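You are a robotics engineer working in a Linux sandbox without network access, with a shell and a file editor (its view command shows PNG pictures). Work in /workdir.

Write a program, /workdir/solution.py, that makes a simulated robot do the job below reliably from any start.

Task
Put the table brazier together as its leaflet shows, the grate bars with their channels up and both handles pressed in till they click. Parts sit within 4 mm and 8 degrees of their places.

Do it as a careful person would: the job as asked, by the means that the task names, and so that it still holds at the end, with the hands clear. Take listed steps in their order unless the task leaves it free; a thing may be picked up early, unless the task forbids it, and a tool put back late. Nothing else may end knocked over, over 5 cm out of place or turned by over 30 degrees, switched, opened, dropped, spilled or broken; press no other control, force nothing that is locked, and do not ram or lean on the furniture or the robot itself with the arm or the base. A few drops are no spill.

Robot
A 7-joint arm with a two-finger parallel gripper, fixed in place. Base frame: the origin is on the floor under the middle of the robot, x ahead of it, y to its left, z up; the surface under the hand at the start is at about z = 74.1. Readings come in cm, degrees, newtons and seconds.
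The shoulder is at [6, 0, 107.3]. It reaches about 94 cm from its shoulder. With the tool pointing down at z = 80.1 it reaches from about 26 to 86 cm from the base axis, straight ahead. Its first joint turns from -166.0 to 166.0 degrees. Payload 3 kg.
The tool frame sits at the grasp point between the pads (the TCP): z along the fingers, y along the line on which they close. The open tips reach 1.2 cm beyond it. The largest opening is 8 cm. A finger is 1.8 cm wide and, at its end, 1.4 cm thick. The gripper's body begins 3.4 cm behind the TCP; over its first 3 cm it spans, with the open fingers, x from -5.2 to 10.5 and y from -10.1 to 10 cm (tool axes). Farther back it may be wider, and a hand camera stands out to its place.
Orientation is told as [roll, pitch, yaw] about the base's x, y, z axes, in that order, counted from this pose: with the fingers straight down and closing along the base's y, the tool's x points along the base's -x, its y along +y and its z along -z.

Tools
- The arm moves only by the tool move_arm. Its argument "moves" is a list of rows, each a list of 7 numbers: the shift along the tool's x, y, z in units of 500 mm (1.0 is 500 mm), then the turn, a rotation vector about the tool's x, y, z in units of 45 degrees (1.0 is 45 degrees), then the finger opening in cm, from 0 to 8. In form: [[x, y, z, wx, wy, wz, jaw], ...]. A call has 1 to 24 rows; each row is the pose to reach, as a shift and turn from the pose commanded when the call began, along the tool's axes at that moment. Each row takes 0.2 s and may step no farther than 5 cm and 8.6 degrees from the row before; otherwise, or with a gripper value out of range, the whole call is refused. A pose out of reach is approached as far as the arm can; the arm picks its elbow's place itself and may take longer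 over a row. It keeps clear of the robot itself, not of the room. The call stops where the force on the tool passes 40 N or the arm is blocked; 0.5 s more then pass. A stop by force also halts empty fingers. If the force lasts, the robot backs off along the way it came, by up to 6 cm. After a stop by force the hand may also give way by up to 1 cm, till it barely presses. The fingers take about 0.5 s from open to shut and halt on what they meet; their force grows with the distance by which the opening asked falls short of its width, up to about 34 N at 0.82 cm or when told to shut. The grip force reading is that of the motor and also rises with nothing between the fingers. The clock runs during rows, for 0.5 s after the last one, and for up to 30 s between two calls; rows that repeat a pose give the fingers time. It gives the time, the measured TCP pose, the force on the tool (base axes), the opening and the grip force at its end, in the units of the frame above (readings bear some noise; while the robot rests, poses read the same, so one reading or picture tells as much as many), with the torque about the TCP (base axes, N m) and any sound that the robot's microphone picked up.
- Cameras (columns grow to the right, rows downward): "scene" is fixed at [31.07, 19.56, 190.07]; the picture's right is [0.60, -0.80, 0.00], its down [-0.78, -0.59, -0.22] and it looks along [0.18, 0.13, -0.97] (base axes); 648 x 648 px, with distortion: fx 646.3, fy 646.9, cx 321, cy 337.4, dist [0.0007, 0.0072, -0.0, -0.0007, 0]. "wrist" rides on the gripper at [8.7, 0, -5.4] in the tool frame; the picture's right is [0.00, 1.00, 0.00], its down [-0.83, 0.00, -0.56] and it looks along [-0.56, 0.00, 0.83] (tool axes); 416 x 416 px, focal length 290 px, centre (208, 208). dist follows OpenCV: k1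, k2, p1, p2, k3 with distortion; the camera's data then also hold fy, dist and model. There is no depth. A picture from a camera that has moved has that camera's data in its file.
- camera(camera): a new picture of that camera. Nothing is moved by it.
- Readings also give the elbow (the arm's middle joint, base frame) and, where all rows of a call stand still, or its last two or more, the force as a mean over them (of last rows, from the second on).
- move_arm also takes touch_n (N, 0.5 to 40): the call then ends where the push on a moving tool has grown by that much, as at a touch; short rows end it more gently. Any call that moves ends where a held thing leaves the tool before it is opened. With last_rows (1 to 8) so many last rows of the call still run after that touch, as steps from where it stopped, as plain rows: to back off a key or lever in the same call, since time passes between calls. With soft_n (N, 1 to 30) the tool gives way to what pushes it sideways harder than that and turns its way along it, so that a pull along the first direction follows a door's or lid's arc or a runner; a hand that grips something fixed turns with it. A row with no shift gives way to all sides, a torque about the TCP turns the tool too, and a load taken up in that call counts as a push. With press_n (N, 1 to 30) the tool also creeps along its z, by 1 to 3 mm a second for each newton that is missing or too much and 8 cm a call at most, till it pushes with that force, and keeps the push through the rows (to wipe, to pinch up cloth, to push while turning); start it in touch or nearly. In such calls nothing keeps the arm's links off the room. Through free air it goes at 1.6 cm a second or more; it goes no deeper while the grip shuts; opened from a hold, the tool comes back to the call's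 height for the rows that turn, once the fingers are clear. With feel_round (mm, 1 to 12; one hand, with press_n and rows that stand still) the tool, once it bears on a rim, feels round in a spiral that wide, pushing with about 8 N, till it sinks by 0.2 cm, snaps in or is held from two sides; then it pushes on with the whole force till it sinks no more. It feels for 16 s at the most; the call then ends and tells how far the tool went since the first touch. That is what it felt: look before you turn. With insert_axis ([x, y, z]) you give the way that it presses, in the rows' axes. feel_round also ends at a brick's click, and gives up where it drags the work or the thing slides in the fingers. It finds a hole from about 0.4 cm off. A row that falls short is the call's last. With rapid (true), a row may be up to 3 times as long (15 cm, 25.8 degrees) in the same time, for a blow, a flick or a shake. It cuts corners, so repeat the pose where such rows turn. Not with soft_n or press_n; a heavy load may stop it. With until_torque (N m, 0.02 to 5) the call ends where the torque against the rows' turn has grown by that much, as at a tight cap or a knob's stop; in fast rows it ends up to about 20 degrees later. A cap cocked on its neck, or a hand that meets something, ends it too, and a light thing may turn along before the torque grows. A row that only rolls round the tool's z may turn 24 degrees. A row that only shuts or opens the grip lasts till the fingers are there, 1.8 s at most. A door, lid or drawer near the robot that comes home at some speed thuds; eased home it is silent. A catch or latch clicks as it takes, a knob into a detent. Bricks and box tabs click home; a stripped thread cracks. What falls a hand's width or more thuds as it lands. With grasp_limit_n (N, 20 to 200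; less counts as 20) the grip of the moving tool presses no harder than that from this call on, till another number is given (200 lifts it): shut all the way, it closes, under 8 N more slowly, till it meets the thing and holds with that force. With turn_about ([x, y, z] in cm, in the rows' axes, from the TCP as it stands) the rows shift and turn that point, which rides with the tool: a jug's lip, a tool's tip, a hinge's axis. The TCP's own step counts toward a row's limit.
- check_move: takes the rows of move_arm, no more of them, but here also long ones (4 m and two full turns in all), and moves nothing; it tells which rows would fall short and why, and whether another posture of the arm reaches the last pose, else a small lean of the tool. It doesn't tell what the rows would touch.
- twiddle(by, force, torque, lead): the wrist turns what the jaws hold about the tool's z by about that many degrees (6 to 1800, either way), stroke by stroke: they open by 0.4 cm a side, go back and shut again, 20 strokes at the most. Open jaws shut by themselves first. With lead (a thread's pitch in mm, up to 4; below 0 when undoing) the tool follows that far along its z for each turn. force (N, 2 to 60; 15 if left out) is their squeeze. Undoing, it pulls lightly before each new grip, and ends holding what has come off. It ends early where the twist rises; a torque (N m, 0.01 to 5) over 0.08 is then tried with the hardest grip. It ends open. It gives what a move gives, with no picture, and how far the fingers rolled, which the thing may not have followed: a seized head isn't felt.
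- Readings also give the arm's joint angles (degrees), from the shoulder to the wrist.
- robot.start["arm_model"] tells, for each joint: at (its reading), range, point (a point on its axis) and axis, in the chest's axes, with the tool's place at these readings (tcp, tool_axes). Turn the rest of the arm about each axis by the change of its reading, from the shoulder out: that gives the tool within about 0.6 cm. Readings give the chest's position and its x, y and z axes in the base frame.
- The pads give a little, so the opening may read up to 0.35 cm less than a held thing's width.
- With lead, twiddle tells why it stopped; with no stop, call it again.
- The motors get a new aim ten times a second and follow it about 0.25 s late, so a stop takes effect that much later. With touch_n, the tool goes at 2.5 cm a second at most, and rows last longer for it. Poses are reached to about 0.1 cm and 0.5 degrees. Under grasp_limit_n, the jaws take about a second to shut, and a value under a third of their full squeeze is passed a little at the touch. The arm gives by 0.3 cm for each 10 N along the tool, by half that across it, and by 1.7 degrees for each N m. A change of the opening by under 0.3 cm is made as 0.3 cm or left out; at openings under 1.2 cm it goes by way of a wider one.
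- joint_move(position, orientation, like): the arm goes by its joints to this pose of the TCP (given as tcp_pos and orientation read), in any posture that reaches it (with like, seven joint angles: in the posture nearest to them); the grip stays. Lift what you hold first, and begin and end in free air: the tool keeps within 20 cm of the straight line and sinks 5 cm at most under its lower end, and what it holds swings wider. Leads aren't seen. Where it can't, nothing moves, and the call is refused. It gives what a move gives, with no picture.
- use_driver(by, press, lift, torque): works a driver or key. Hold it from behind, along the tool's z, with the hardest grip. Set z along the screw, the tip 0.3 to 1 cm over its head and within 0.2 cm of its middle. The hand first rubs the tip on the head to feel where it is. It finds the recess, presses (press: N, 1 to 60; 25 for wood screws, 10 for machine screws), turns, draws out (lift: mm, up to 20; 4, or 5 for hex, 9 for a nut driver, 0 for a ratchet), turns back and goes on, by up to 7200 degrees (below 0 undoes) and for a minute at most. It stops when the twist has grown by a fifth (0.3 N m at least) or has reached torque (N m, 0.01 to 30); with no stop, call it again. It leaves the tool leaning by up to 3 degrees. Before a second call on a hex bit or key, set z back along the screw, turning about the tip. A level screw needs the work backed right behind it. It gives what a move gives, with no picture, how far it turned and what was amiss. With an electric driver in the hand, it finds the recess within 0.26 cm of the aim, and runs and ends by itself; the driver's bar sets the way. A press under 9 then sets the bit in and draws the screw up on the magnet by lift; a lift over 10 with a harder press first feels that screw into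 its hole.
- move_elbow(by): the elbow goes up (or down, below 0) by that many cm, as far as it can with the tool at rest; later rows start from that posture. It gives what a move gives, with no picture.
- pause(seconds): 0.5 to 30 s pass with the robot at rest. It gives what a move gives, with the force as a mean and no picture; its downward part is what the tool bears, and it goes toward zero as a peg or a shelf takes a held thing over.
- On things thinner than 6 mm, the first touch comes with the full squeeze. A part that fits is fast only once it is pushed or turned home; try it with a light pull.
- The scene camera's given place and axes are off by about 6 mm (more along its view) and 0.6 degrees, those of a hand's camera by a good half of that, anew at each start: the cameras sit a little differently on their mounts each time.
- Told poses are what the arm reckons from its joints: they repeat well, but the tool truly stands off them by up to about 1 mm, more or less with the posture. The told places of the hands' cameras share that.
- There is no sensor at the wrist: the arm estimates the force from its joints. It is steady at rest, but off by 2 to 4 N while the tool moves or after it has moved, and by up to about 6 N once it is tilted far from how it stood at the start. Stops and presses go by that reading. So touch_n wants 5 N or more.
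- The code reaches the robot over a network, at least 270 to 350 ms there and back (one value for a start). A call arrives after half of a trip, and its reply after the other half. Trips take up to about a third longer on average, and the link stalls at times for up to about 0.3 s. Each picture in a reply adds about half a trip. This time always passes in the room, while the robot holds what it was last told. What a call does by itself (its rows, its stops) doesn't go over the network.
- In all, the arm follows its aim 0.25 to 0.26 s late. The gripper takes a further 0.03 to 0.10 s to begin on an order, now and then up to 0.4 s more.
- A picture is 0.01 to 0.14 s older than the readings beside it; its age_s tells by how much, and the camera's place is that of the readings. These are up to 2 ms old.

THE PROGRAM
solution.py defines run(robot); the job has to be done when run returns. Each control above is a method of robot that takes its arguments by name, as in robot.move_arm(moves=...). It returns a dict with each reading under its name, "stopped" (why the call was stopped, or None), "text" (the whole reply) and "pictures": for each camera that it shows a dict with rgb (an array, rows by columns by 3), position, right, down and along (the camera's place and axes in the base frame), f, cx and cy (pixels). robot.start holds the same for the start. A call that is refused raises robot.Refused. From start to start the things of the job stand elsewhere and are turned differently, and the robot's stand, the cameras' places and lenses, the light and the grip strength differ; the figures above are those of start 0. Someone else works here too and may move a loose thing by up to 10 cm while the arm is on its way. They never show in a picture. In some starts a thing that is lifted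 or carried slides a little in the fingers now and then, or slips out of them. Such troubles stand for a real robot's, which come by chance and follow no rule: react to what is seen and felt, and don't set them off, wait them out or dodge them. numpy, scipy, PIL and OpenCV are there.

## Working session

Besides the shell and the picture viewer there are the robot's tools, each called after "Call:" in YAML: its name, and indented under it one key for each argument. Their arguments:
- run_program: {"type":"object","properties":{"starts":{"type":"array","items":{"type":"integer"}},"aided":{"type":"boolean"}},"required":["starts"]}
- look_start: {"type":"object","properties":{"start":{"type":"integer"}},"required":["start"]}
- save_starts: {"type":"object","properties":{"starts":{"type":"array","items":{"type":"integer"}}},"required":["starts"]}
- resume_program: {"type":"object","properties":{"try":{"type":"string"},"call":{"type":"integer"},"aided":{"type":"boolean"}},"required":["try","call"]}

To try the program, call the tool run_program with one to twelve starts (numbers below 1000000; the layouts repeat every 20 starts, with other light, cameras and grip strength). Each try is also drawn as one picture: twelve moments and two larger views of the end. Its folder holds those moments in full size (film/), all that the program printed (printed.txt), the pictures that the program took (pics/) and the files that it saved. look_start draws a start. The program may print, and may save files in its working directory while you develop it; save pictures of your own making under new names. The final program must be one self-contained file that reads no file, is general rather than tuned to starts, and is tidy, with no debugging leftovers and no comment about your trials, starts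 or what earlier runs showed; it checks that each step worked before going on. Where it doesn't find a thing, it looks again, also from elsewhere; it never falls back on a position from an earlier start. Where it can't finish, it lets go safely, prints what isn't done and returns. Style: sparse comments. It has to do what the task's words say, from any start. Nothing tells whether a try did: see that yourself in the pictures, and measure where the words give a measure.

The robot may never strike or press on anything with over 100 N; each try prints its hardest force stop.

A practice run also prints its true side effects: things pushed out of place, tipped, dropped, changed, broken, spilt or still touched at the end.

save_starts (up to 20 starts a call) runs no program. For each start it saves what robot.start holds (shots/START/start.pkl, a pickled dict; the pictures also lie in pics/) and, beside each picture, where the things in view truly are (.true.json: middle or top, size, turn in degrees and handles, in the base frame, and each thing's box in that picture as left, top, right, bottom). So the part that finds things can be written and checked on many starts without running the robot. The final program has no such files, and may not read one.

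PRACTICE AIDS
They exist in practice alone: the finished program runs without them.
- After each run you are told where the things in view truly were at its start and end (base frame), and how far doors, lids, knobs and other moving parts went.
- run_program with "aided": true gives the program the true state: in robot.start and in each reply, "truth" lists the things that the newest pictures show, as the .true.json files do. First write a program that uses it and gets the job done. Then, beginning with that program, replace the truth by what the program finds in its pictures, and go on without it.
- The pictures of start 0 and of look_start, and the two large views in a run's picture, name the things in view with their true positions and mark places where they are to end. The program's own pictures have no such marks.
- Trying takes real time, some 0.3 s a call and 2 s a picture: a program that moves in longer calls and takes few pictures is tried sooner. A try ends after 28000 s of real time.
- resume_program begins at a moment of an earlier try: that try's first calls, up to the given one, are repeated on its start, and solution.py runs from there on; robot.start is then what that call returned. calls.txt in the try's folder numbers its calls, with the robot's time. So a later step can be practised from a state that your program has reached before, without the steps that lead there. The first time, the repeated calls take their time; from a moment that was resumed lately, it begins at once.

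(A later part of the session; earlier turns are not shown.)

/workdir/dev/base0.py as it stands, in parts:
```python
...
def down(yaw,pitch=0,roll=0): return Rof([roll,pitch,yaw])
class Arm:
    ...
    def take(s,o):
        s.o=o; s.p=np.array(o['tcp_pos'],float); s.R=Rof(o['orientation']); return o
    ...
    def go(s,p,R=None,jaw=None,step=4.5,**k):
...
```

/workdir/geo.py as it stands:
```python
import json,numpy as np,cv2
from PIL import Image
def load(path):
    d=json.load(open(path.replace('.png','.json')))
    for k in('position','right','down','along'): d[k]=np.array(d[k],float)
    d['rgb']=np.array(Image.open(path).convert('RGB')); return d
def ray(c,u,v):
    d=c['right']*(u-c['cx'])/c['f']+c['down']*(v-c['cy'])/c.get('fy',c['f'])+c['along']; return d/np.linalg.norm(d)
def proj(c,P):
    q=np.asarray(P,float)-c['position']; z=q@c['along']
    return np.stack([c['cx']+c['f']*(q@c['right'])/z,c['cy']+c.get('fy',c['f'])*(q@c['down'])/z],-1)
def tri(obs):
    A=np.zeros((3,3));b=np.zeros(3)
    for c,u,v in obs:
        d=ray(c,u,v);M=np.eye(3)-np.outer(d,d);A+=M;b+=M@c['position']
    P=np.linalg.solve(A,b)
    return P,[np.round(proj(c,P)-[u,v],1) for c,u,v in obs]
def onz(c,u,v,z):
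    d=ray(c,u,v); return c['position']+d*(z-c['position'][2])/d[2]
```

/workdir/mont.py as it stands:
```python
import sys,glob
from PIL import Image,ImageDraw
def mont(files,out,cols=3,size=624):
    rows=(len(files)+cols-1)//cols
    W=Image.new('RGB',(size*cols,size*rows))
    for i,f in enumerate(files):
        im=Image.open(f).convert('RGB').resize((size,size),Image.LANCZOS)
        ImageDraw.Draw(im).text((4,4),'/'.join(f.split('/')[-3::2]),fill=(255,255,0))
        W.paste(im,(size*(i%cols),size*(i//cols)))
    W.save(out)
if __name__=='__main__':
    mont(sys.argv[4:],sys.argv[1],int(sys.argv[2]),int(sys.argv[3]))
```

View /workdir/v/a.png

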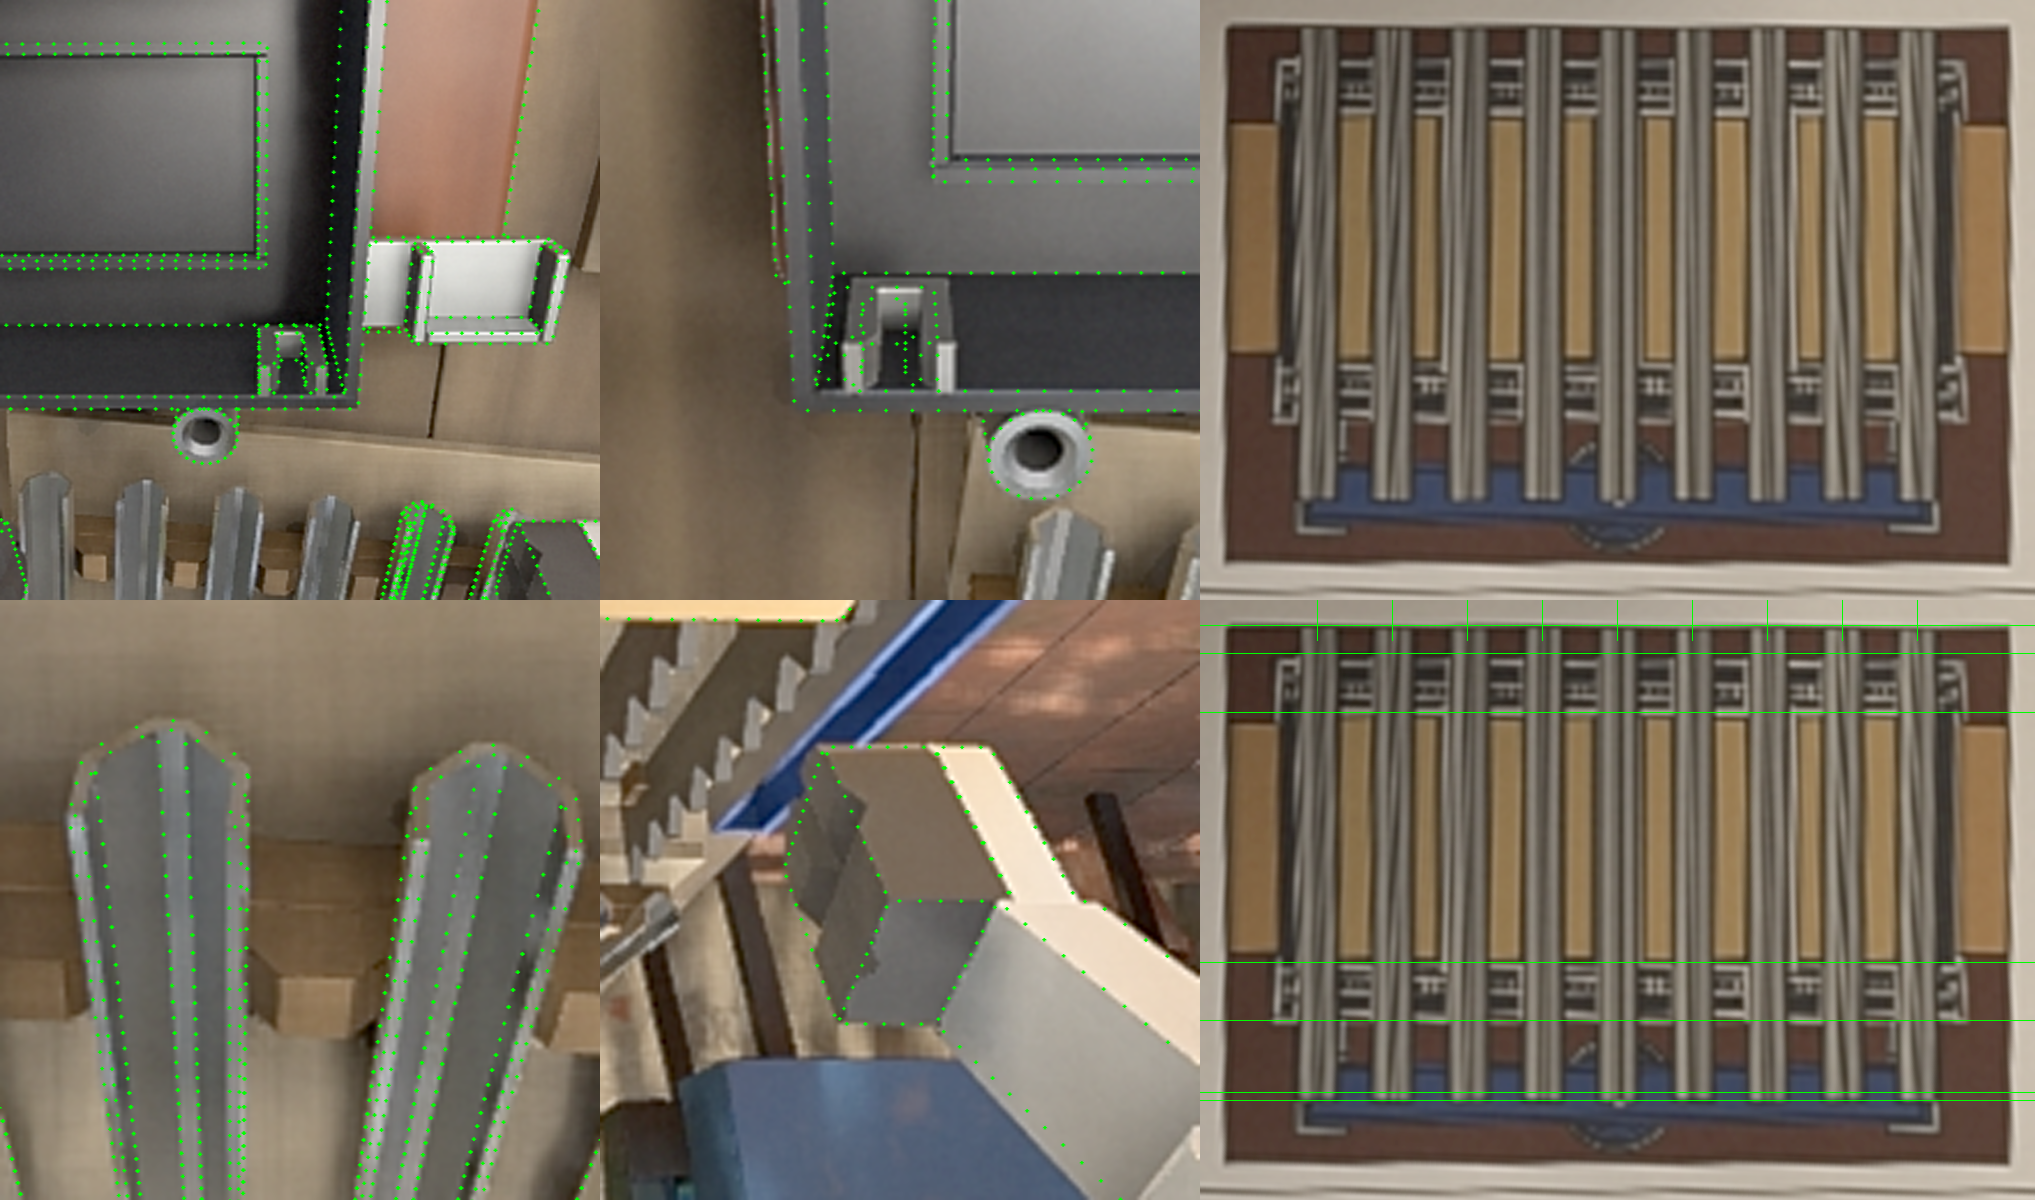

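```bash
cd /workdir; cat > dev/e4.py <<'E'
def run(robot):
    a=Arm(robot)
    def pr(n,o=None):
        o=o or a.o; print(n,o['time'],o['tcp_pos'],o['orientation'],o['force'],o['torque'],o['opening'],o['grip_force'],o['stopped'],[ (k,o[k]) for k in o if k not in robot.start and 'joints allow' not in k])
    a.go([50,20,105],down(0))
    for p,y in(([66,18,92],97),([52,-35,85],-40)):
        for i in range(4): a.go(p,down(y));pr('fix')
    for d in (.02,.02,.02,.05,.05,-.05,-.05,-.1):
        a.go(a.p+[d,0,0]);pr(f'dx{d}')
    a.go([52,-35,77],down(-40),jaw=3);pr('low')
    a.go([52,-35,74],step=.13,touch_n=6);pr('touch')
    a.go(a.p);pr('still')
    for i in range(3): a.go(a.p+[0,0,-.1]);pr('dn')
    for i in range(6): a.go(a.p+[0,0,.1]);pr('up')
    a.go(a.p+[0,0,20]);pr('up')
    a.go([55,20,100],down(90))
    for p,R in(([80,49,78],down(90)),([70,40,78],down(90)),([60,40,78],down(-89))):
        print(robot.check_move(moves=[[float(x) for x in [*(a.R.T@(np.array(p)-a.p)/50),*(np.degrees(Rot.from_matrix(a.R.T@R).as_rotvec())/45),3]]]))
    a.go([50,20,115],down(0))
    a.take(robot.joint_move(position=[52,20,140],orientation=[0,-80,0]))
    a.go([48,20,145],a.R@Rot.from_rotvec([0,0,-np.pi/2]).as_matrix());pr('side');robot.camera(camera='scene')
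    print(a.R.round(3).tolist())
E
cat dev/base0.py dev/e4.py > solution.py
```

```text
(no output)
```

Call:
run_program:
  starts: [2]

```text
start 2: the program ran to its end; ended at 61 s after 38 calls; force stops 0; side effects: none; picture: runs/005_start2/film.png
truly, at the start (base frame, cm): brazier pan middle [66.3, 18.7, 79.0], turned -83.0 degrees; grate bar middle [40.8, 49.0, 76.9], turned 1.0 degrees; grate bar middle [44.2, 49.1, 76.9], turned 1.0 degrees; grate bar middle [47.6, 49.1, 76.9], turned 1.0 degrees; grate bar middle [51.0, 49.2, 76.9], turned 1.0 degrees; grate bar middle [54.4, 49.3, 76.9], turned 1.0 degrees; grate bar middle [57.8, 49.4, 76.9], turned 1.0 degrees; grate bar middle [61.2, 49.4, 76.9], turned 1.0 degrees; grate bar middle [64.6, 49.5, 76.9], turned 1.0 degrees; grate bar middle [68.0, 49.6, 76.9], turned 1.0 degrees; grate comb middle [46.9, 15.9, 76.6], turned -86.0 degrees; grate comb middle [50.6, 16.2, 76.6], turned -86.0 degrees; grease gutter middle [42.5, 15.6, 75.8], turned -86.0 degrees; small firebrick middle [51.0, -15.3, 75.9], turned 6.0 degrees; small firebrick middle [58.5, -14.6, 75.9], turned 6.0 degrees; small firebrick middle [66.1, -13.8, 75.9], turned 6.0 degrees
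truly, at the end (base frame, cm): brazier pan middle [66.3, 18.7, 79.0], turned -83.0 degrees; grate bar middle [40.8, 49.0, 76.9], turned 1.0 degrees; grate bar middle [44.2, 49.1, 76.9], turned 1.0 degrees; grate bar middle [47.6, 49.1, 76.9], turned 1.0 degrees; grate bar middle [51.0, 49.2, 76.9], turned 1.0 degrees; grate bar middle [54.4, 49.3, 76.9], turned 1.0 degrees; grate bar middle [57.8, 49.4, 76.9], turned 1.0 degrees; grate bar middle [61.2, 49.4, 76.9], turned 1.0 degrees; grate bar middle [64.6, 49.5, 76.9], turned 1.0 degrees; grate bar middle [68.0, 49.6, 76.9], turned 1.0 degrees; grate comb middle [46.9, 15.9, 76.6], turned -86.0 degrees; grate comb middle [50.6, 16.2, 76.6], turned -86.0 degrees; grease gutter middle [42.5, 15.6, 75.8], turned -86.0 degrees; small firebrick middle [51.0, -15.3, 75.9], turned 6.0 degrees; small firebrick middle [58.5, -14.6, 75.9], turned 6.0 degrees; small firebrick middle [66.1, -13.8, 75.9], turned 6.0 degrees
axes: [[1.0, 0.0, 0.0], [0.0, 1.0, 0.0], [0.0, 0.0, 1.0]]
stopped in row 16: the force on the tool changed by as much as was asked; the commanded pose now lies on the row's line, as far along as the tool got
touch 31.8 [51.96, -35.03, 75.25] [0.1, 0.0, -40.1] [-1.6, 0.9, -0.3] [-0.21, -0.1, 0.03] 2.96 0.1 stopped in row 16: the force on the tool changed by as much as was asked; the commanded pose now lies on the row's line, as far along as the tool got [('stopped in row 16', "the force on the tool changed by as much as was asked; the commanded pose now lies on the row's line, as far along as the tool got")]
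still 32.8 [51.97, -35.04, 75.25] [0.1, 0.0, -40.1] [-1.5, 1.1, -0.3] [-0.23, -0.07, 0.02] 2.96 0.0 None [('mean force', [-1.68, 1.11, -0.3])]
dn 33.9 [51.97, -35.04, 75.24] [0.1, 0.0, -40.1] [-2.1, 1.6, 1.8] [-0.26, -0.03, 0.0] 2.96 0.1 None []
dn 35.0 [51.97, -35.04, 75.24] [0.0, 0.0, -40.1] [-2.8, 2.3, 4.8] [-0.29, -0.02, -0.02] 2.96 0.0 None []
dn 36.0 [51.97, -35.04, 75.24] [0.0, 0.0, -40.1] [-3.3, 2.9, 7.3] [-0.25, 0.01, -0.02] 2.96 0.0 None []
up 37.1 [51.97, -35.04, 75.24] [0.0, 0.0, -40.1] [-2.6, 2.2, 4.6] [-0.26, -0.01, 0.0] 2.96 0.0 None []
up 38.3 [51.97, -35.04, 75.24] [0.0, 0.0, -40.1] [-1.9, 1.6, 2.3] [-0.28, -0.04, 0.01] 2.96 0.0 None []
up 39.3 [51.96, -35.03, 75.25] [0.1, 0.0, -40.1] [-1.7, 1.3, 0.1] [-0.23, -0.08, 0.02] 2.96 0.0 None []
up 40.4 [51.97, -35.02, 75.34] [0.2, 0.0, -40.1] [-1.6, 0.6, -1.4] [-0.18, -0.09, -0.03] 2.96 0.1 None []
up 41.5 [51.95, -35.04, 75.45] [0.2, 0.0, -40.1] [-1.2, 0.3, -1.6] [-0.11, -0.11, -0.01] 2.96 0.1 None []
up 42.5 [51.97, -35.06, 75.55] [0.2, 0.0, -40.1] [-1.1, 0.3, -2.1] [-0.09, -0.1, -0.01] 2.96 0.0 None []
up 44.4 [51.98, -35.04, 95.49] [0.2, 0.0, -40.1] [-0.5, 0.3, -1.2] [0.03, -0.05, -0.02] 2.96 0.2 None []
{'stopped': None, 'text': 'would fall short: row 1 (row 1: the arm is stretched; short by 9.8 cm and 0.0 degrees; no clear posture reaches the last pose from here)', 'would fall short': 'row 1 (row 1: the arm is stretched; short by 9.8 cm and 0.0 degrees; no clear posture reaches the last pose from here)', 'pictures': {}}
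{'stopped': None, 'text': 'every row is in reach', 'every row is in reach': '', 'pictures': {}}
{'stopped': None, 'text': 'every row is in reach', 'every row is in reach': '', 'pictures': {}}
side 59.9 [47.96, 19.91, 145.03] [-80.1, 0.2, 90.2] [-1.4, 1.8, -0.3] [0.01, -0.06, -0.32] 2.96 0.1 None []
[[0.003, -0.172, 0.985], [-1.0, -0.004, 0.003], [0.003, -0.985, -0.172]]
```

```bash
cd /workdir; head -c 3000 runs/005*/printed.txt; ls runs/005*/pics
```

```text
fix 6.0 [65.99, 18.01, 91.99] [-0.2, 0.0, 97.2] [-1.0, 0.2, 0.1] [-0.07, -0.11, -0.09] 8.01 0.0 None []
fix 7.1 [65.97, 18.01, 91.99] [0.2, 0.0, 96.6] [-0.9, 0.7, 0.2] [-0.07, -0.09, 0.04] 8.01 0.0 None []
fix 8.2 [65.96, 18.04, 92.02] [0.1, 0.0, 97.3] [-1.0, 0.3, 0.2] [0.02, -0.06, 0.07] 8.01 0.0 None []
fix 9.2 [66.06, 17.98, 92.03] [-0.3, 0.0, 96.9] [0.0, 0.4, -0.7] [-0.03, 0.07, 0.04] 8.01 0.1 None []
fix 13.7 [51.95, -34.94, 85.1] [0.3, 0.2, -40.3] [-1.8, 2.4, -1.0] [-0.25, -0.05, 0.09] 8.01 0.1 None []
fix 14.8 [52.02, -35.1, 85.01] [-0.3, -0.2, -39.6] [-2.0, 0.7, -0.9] [-0.02, -0.09, 0.01] 8.01 0.0 None []
fix 15.8 [52.03, -34.96, 85.0] [-0.3, -0.2, -40.1] [-2.2, -1.0, -0.3] [0.14, -0.16, 0.06] 8.01 0.2 None []
fix 16.9 [51.94, -34.96, 85.0] [0.1, 0.1, -40.1] [-1.3, -0.2, 0.3] [0.12, -0.07, -0.07] 8.01 0.1 None []
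dx0.02 18.0 [51.95, -34.95, 85.0] [0.1, 0.1, -40.1] [-1.2, -0.3, 0.2] [0.13, -0.07, -0.07] 8.01 0.0 None []
dx0.02 19.1 [52.06, -34.99, 85.0] [0.1, 0.1, -40.1] [-2.3, -0.2, -0.3] [0.09, -0.17, -0.07] 8.01 0.0 None []
dx0.02 20.3 [52.06, -34.99, 85.01] [0.1, 0.1, -40.1] [-2.4, -0.2, -0.2] [0.09, -0.17, -0.07] 8.01 0.0 None []
dx0.05 21.4 [52.06, -34.99, 85.0] [0.1, 0.1, -40.1] [-2.3, -0.3, -0.2] [0.1, -0.18, -0.07] 8.01 0.0 None []
dx0.05 22.4 [52.14, -34.99, 84.99] [0.1, 0.1, -40.1] [-2.2, -0.1, -1.0] [0.04, -0.17, -0.03] 8.01 0.1 None []
dx-0.05 23.6 [52.14, -34.99, 85.0] [0.1, 0.1, -40.1] [-2.2, -0.1, -1.1] [0.04, -0.16, -0.02] 8.01 0.0 None []
dx-0.05 24.6 [52.07, -34.97, 85.0] [0.1, 0.1, -40.1] [-1.5, 0.1, -1.0] [0.0, -0.04, -0.03] 8.01 0.0 None []
dx-0.1 25.7 [51.95, -34.98, 85.02] [0.1, 0.1, -40.1] [-1.0, 0.1, -0.6] [-0.01, 0.04, 0.06] 8.01 0.0 None []
low 27.4 [51.99, -34.94, 76.92] [0.2, 0.0, -40.1] [-1.3, -0.9, 0.1] [0.11, -0.05, -0.06] 2.96 0.0 None []
STOP time: 31.8
tcp_pos: [51.96, -35.03, 75.25]
orientation: [0.1, 0.0, -40.1]
force: [-1.6, 0.9, -0.3]
torque: [-0.21, -0.1, 0.03]
opening: 2.96
grip_force: 0.1
joint angles: [-0.6, 45.4, -34.7, 115.4, 46.7, 34.0, -27.8]
elbow: [33.21, -5.0, 124.7]
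joints allow a turn about the tool's z of: [160.0, -250.0]
chest position: [-0.01, 0.0, 107.31]
chest axes: [[1.0, 0.0, 0.0], [0.0, 1.0, 0.0], [0.0, 0.0, 1.0]]
stopped in row 16: the force on the tool changed by as much as was asked; the commanded pose now lies on the row's line, as far along as the tool got
touch 31.8 [51.96, -35.03, 75.25] [0.1, 0.0, -40.1] [-1.6, 0.9, -0.3] [-0.21, -0.1, 0.03] 2.96 0.1 stopped in row 16: the force on the tool changed by as much as was asked; the commanded pose now lies on the row's line, as far along as the tool got [('stopped in row 16', "the force on the tool changed by as much as was asked; the commanded pose now lies on the row's line, as far along as the tool got")]
still 32.8 [51.97, -35.04, 75.25] [0.1, 0.0, -40.1] [-1.5, 1.1, -0.3] [-0.23, -0.07, 0.02] 2.96 0.0 None [('mean force', [-1.68, 1.11, -0.3])]
dn 33.9 [51.97, -35.04, 75.24] [0.1, 0.0, -40.1] [-2.1, 1.6, 1.8] [-0.26, -0.03,000_scene.json
000_scene.png
000_wrist.json
000_wrist.png
047_scene.json
047_scene.png
```

```bash
cd /workdir; cat > t5.py <<'E'
from geo import *
c=load('runs/005_start2/pics/047_scene.png');R=np.array([[0.003, -0.172, 0.985], [-1.0, -0.004, 0.003], [0.003, -0.985, -0.172]]);p=np.array([47.96, 19.91, 145.03])
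k=36
X,Z=np.meshgrid(np.arange(-12*k,16*k)/k,np.arange(-26*k,3*k)/k)
uv=proj(c,p+X[...,None]*R[:,0]+Z[...,None]*R[:,2]).astype(np.float32)
im=cv2.remap(c['rgb'],uv[...,0],uv[...,1],cv2.INTER_CUBIC);im=(255*(im/255.)**.7).astype(np.uint8)
for x in range(-12,16):
  for z in range(-26,3): cv2.circle(im,((x+12)*k,(z+26)*k),3 if x%5==0 and z%5==0 else 1,(255,0,0) if x==0 or z==0 else (0,200,0),-1)
Image.fromarray(im).save('v/a.png');print(R.T@(c['position']-p))
E
python3 t5.py
```

```text
[ -0.89322 -41.9263  -19.98511]
```

View /workdir/v/a.png

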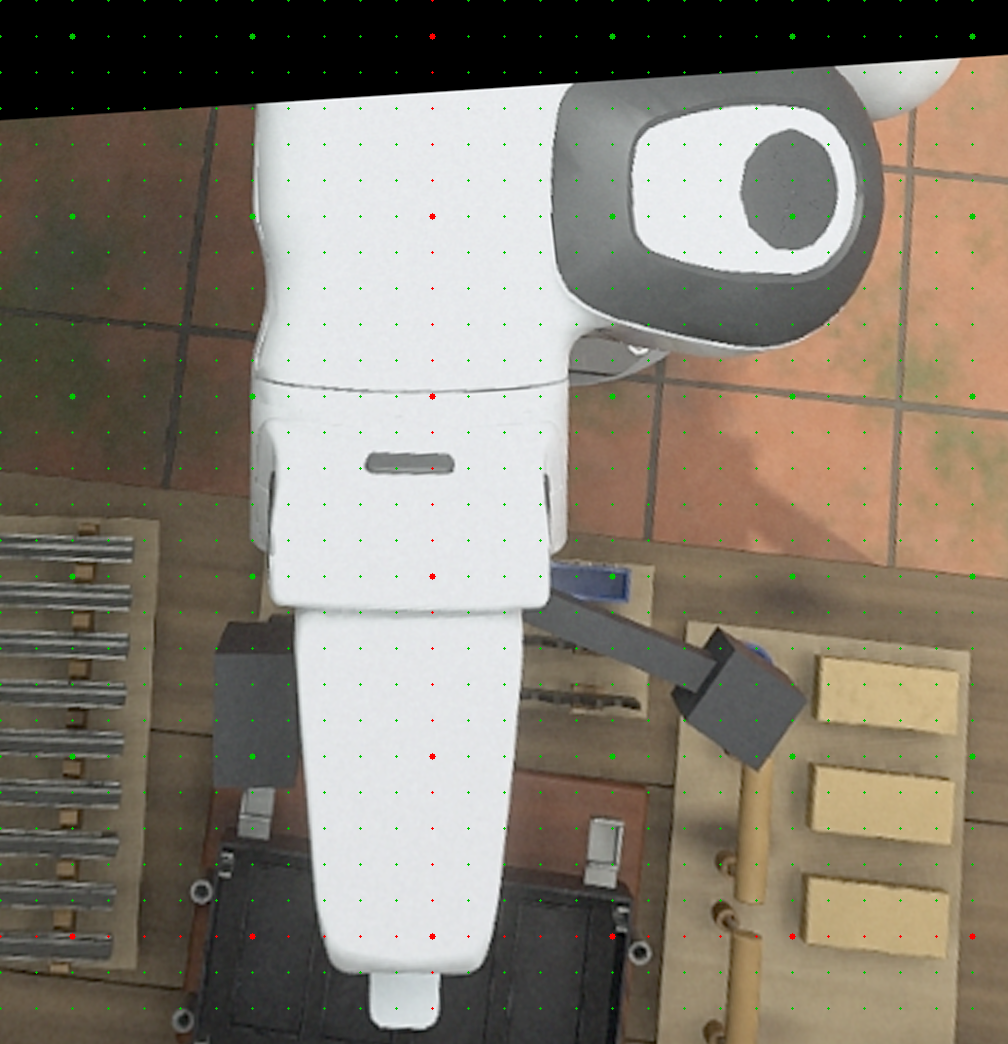

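Call:
save_starts:
  starts: [20,21,22,23,24,25,26,27,28,29,30,31,32,33,34,35,36,37,38,39]

```text
shots/20: start.pkl, pics/000_scene.true.json, pics/000_wrist.true.json
shots/21: start.pkl, pics/000_scene.true.json, pics/000_wrist.true.json
shots/22: start.pkl, pics/000_scene.true.json, pics/000_wrist.true.json
shots/23: start.pkl, pics/000_scene.true.json, pics/000_wrist.true.json
shots/24: start.pkl, pics/000_scene.true.json, pics/000_wrist.true.json
shots/25: start.pkl, pics/000_scene.true.json, pics/000_wrist.true.json
shots/26: start.pkl, pics/000_scene.true.json, pics/000_wrist.true.json
shots/27: start.pkl, pics/000_scene.true.json, pics/000_wrist.true.json
shots/28: start.pkl, pics/000_scene.true.json, pics/000_wrist.true.json
shots/29: start.pkl, pics/000_scene.true.json, pics/000_wrist.true.json
shots/30: start.pkl, pics/000_scene.true.json, pics/000_wrist.true.json
shots/31: start.pkl, pics/000_scene.true.json, pics/000_wrist.true.json
shots/32: start.pkl, pics/000_scene.true.json, pics/000_wrist.true.json
shots/33: start.pkl, pics/000_scene.true.json, pics/000_wrist.true.json
shots/34: start.pkl, pics/000_scene.true.json, pics/000_wrist.true.json
shots/35: start.pkl, pics/000_scene.true.json, pics/000_wrist.true.json
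shots/36: start.pkl, pics/000_scene.true.json, pics/000_wrist.true.json
shots/37: start.pkl, pics/000_scene.true.json, pics/000_wrist.true.json
shots/38: start.pkl, pics/000_scene.true.json, pics/000_wrist.true.json
shots/39: start.pkl, pics/000_scene.true.json, pics/000_wrist.true.json
```

```bash
cd /workdir; for s in 2 22 6 26; do cut -c1-200 shots/$s/pics/000_scene.json; echo; python3 -c "
import json;t=json.load(open('shots/$s/pics/000_scene.true.json'))['things'];print(t[0]['centre'],t[9]['centre'],t[-1]['centre'])"; done; python3 mont.py v/a.png 3 648 shots/2/pics/000_scene.png shots/22/pics/000_scene.png shots/26/pics/000_scene.png
```

```text
{"position": [35.48, 20.9, 189.77], "right": [-0.0646, -0.9979, 0.0], "down": [-0.9807, 0.0635, -0.1848], "along": [0.1845, -0.0119, -0.9828], "f": 659.9, "cx": 321.0, "cy": 337.4, "fy": 660.6, "dist"

[66.3, 18.7, 79.0] [68.0, 49.6, 76.9] [66.1, -13.8, 75.9]
{"position": [18.43, 15.2, 185.22], "right": [0.0951, -0.9955, 0.0], "down": [-0.9217, -0.0881, -0.3778], "along": [0.3761, 0.0359, -0.9259], "f": 668.9, "cx": 321.0, "cy": 337.4, "fy": 669.6, "dist":

[66.3, 18.7, 78.8] [68.0, 49.6, 76.7] [66.1, -13.8, 75.7]
{"position": [30.97, 21.29, 189.93], "right": [-0.1265, -0.992, 0.0], "down": [-0.939, 0.1197, -0.3225], "along": [0.3199, -0.0408, -0.9466], "f": 726.3, "cx": 321.0, "cy": 337.4, "fy": 727.0, "dist":

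[72.0, 19.0, 78.2] [80.4, 49.6, 76.1] [72.5, -15.6, 75.2]
{"position": [33.29, -13.25, 186.86], "right": [0.6016, -0.7988, 0.0], "down": [-0.7345, -0.5531, -0.3932], "along": [0.3141, 0.2365, -0.9195], "f": 567.5, "cx": 321.0, "cy": 337.4, "fy": 568.1, "dist

[72.0, 19.0, 78.6] [80.4, 49.6, 76.5] [72.5, -15.6, 75.6]
```

View /workdir/v/a.png

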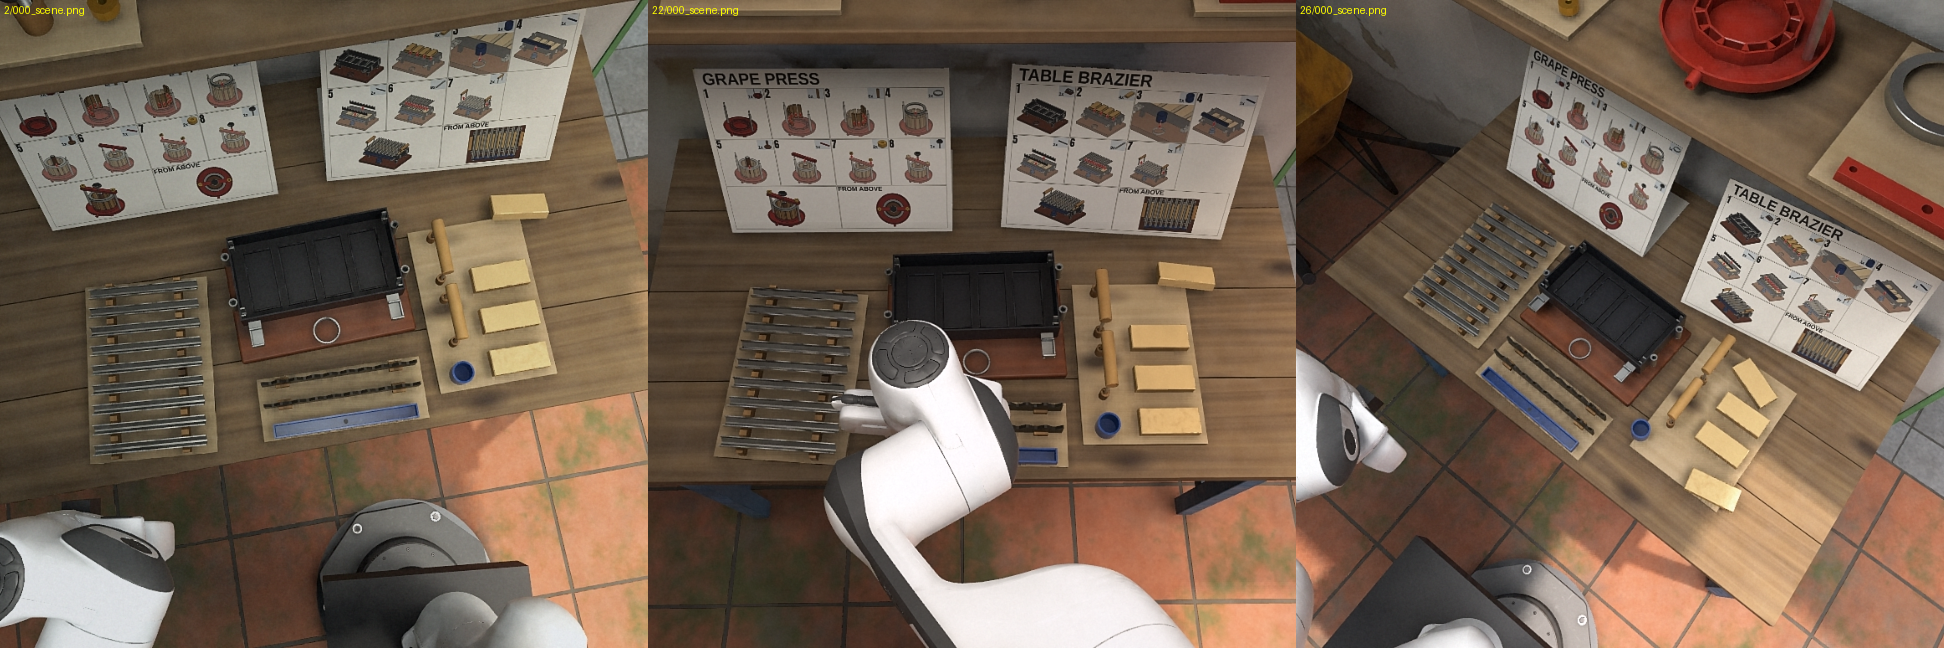

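```bash
cd /workdir; python3 -c "
from geo import *
a=load('shots/2/pics/000_scene.png');b=load('shots/22/pics/000_scene.png')
for n,p,q in [('tray corner',(142,46),(841,14)),('leaf foot',(327,181),(1002,227)),('leaf foot2',(550,160),(1223,239)),('leaf 1',(327,52),(1018,91)),('leaf5',(329,96),(1015,140))]: print(n,tri([(a,*p),(b,q[0]-648,q[1])]))
for z in(110,115,120,125,130,135): print(z,onz(a,324,38,z).round(1),onz(b,324,27,z).round(1))
print(onz(b,400,481,73.8),onz(b,330,133,73.8),onz(b,640,400,73.8),onz(b,5,250,73.8))
"
```

```text
tray corner (array([ 77.20043999,  35.47459728, 130.7039144 ]), [array([ 5.5, -1.5]), array([-5.2,  0.4])])
leaf foot (array([87.09698372, 15.90673944, 73.63431056]), [array([ 2.8, -1. ]), array([-2.8,  0.5])])
leaf foot2 (array([ 89.0609334 , -26.79635229,  72.62718293]), [array([ 2.9, -1.1]), array([-3. ,  0.7])])
leaf 1 (array([ 95.36529703,  15.42430558, 101.11440369]), [array([ 4.7, -1.7]), array([-4.6,  0.9])])
leaf5 (array([94.9716889 , 15.07976167, 89.66342959]), [array([ 3.8, -1.4]), array([-3.8,  0.8])])
110 [ 91.3  16.9 110. ] [ 99.   22.4 110. ]
115 [ 87.8  17.1 115. ] [ 93.6  22.  115. ]
120 [ 84.3  17.4 120. ] [ 88.3  21.5 120. ]
125 [ 80.8  17.6 125. ] [ 82.9  21.  125. ]
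130 [ 77.3  17.9 130. ] [ 77.5  20.5 130. ]
135 [ 73.8  18.1 135. ] [ 72.2  20.  135. ]
[39.4174596   4.07190629 73.8       ] [108.9784728   21.99026121  73.8       ] [ 57.29461595 -36.62483123  73.8       ] [75.81589136 81.00189641 73.8       ]
```

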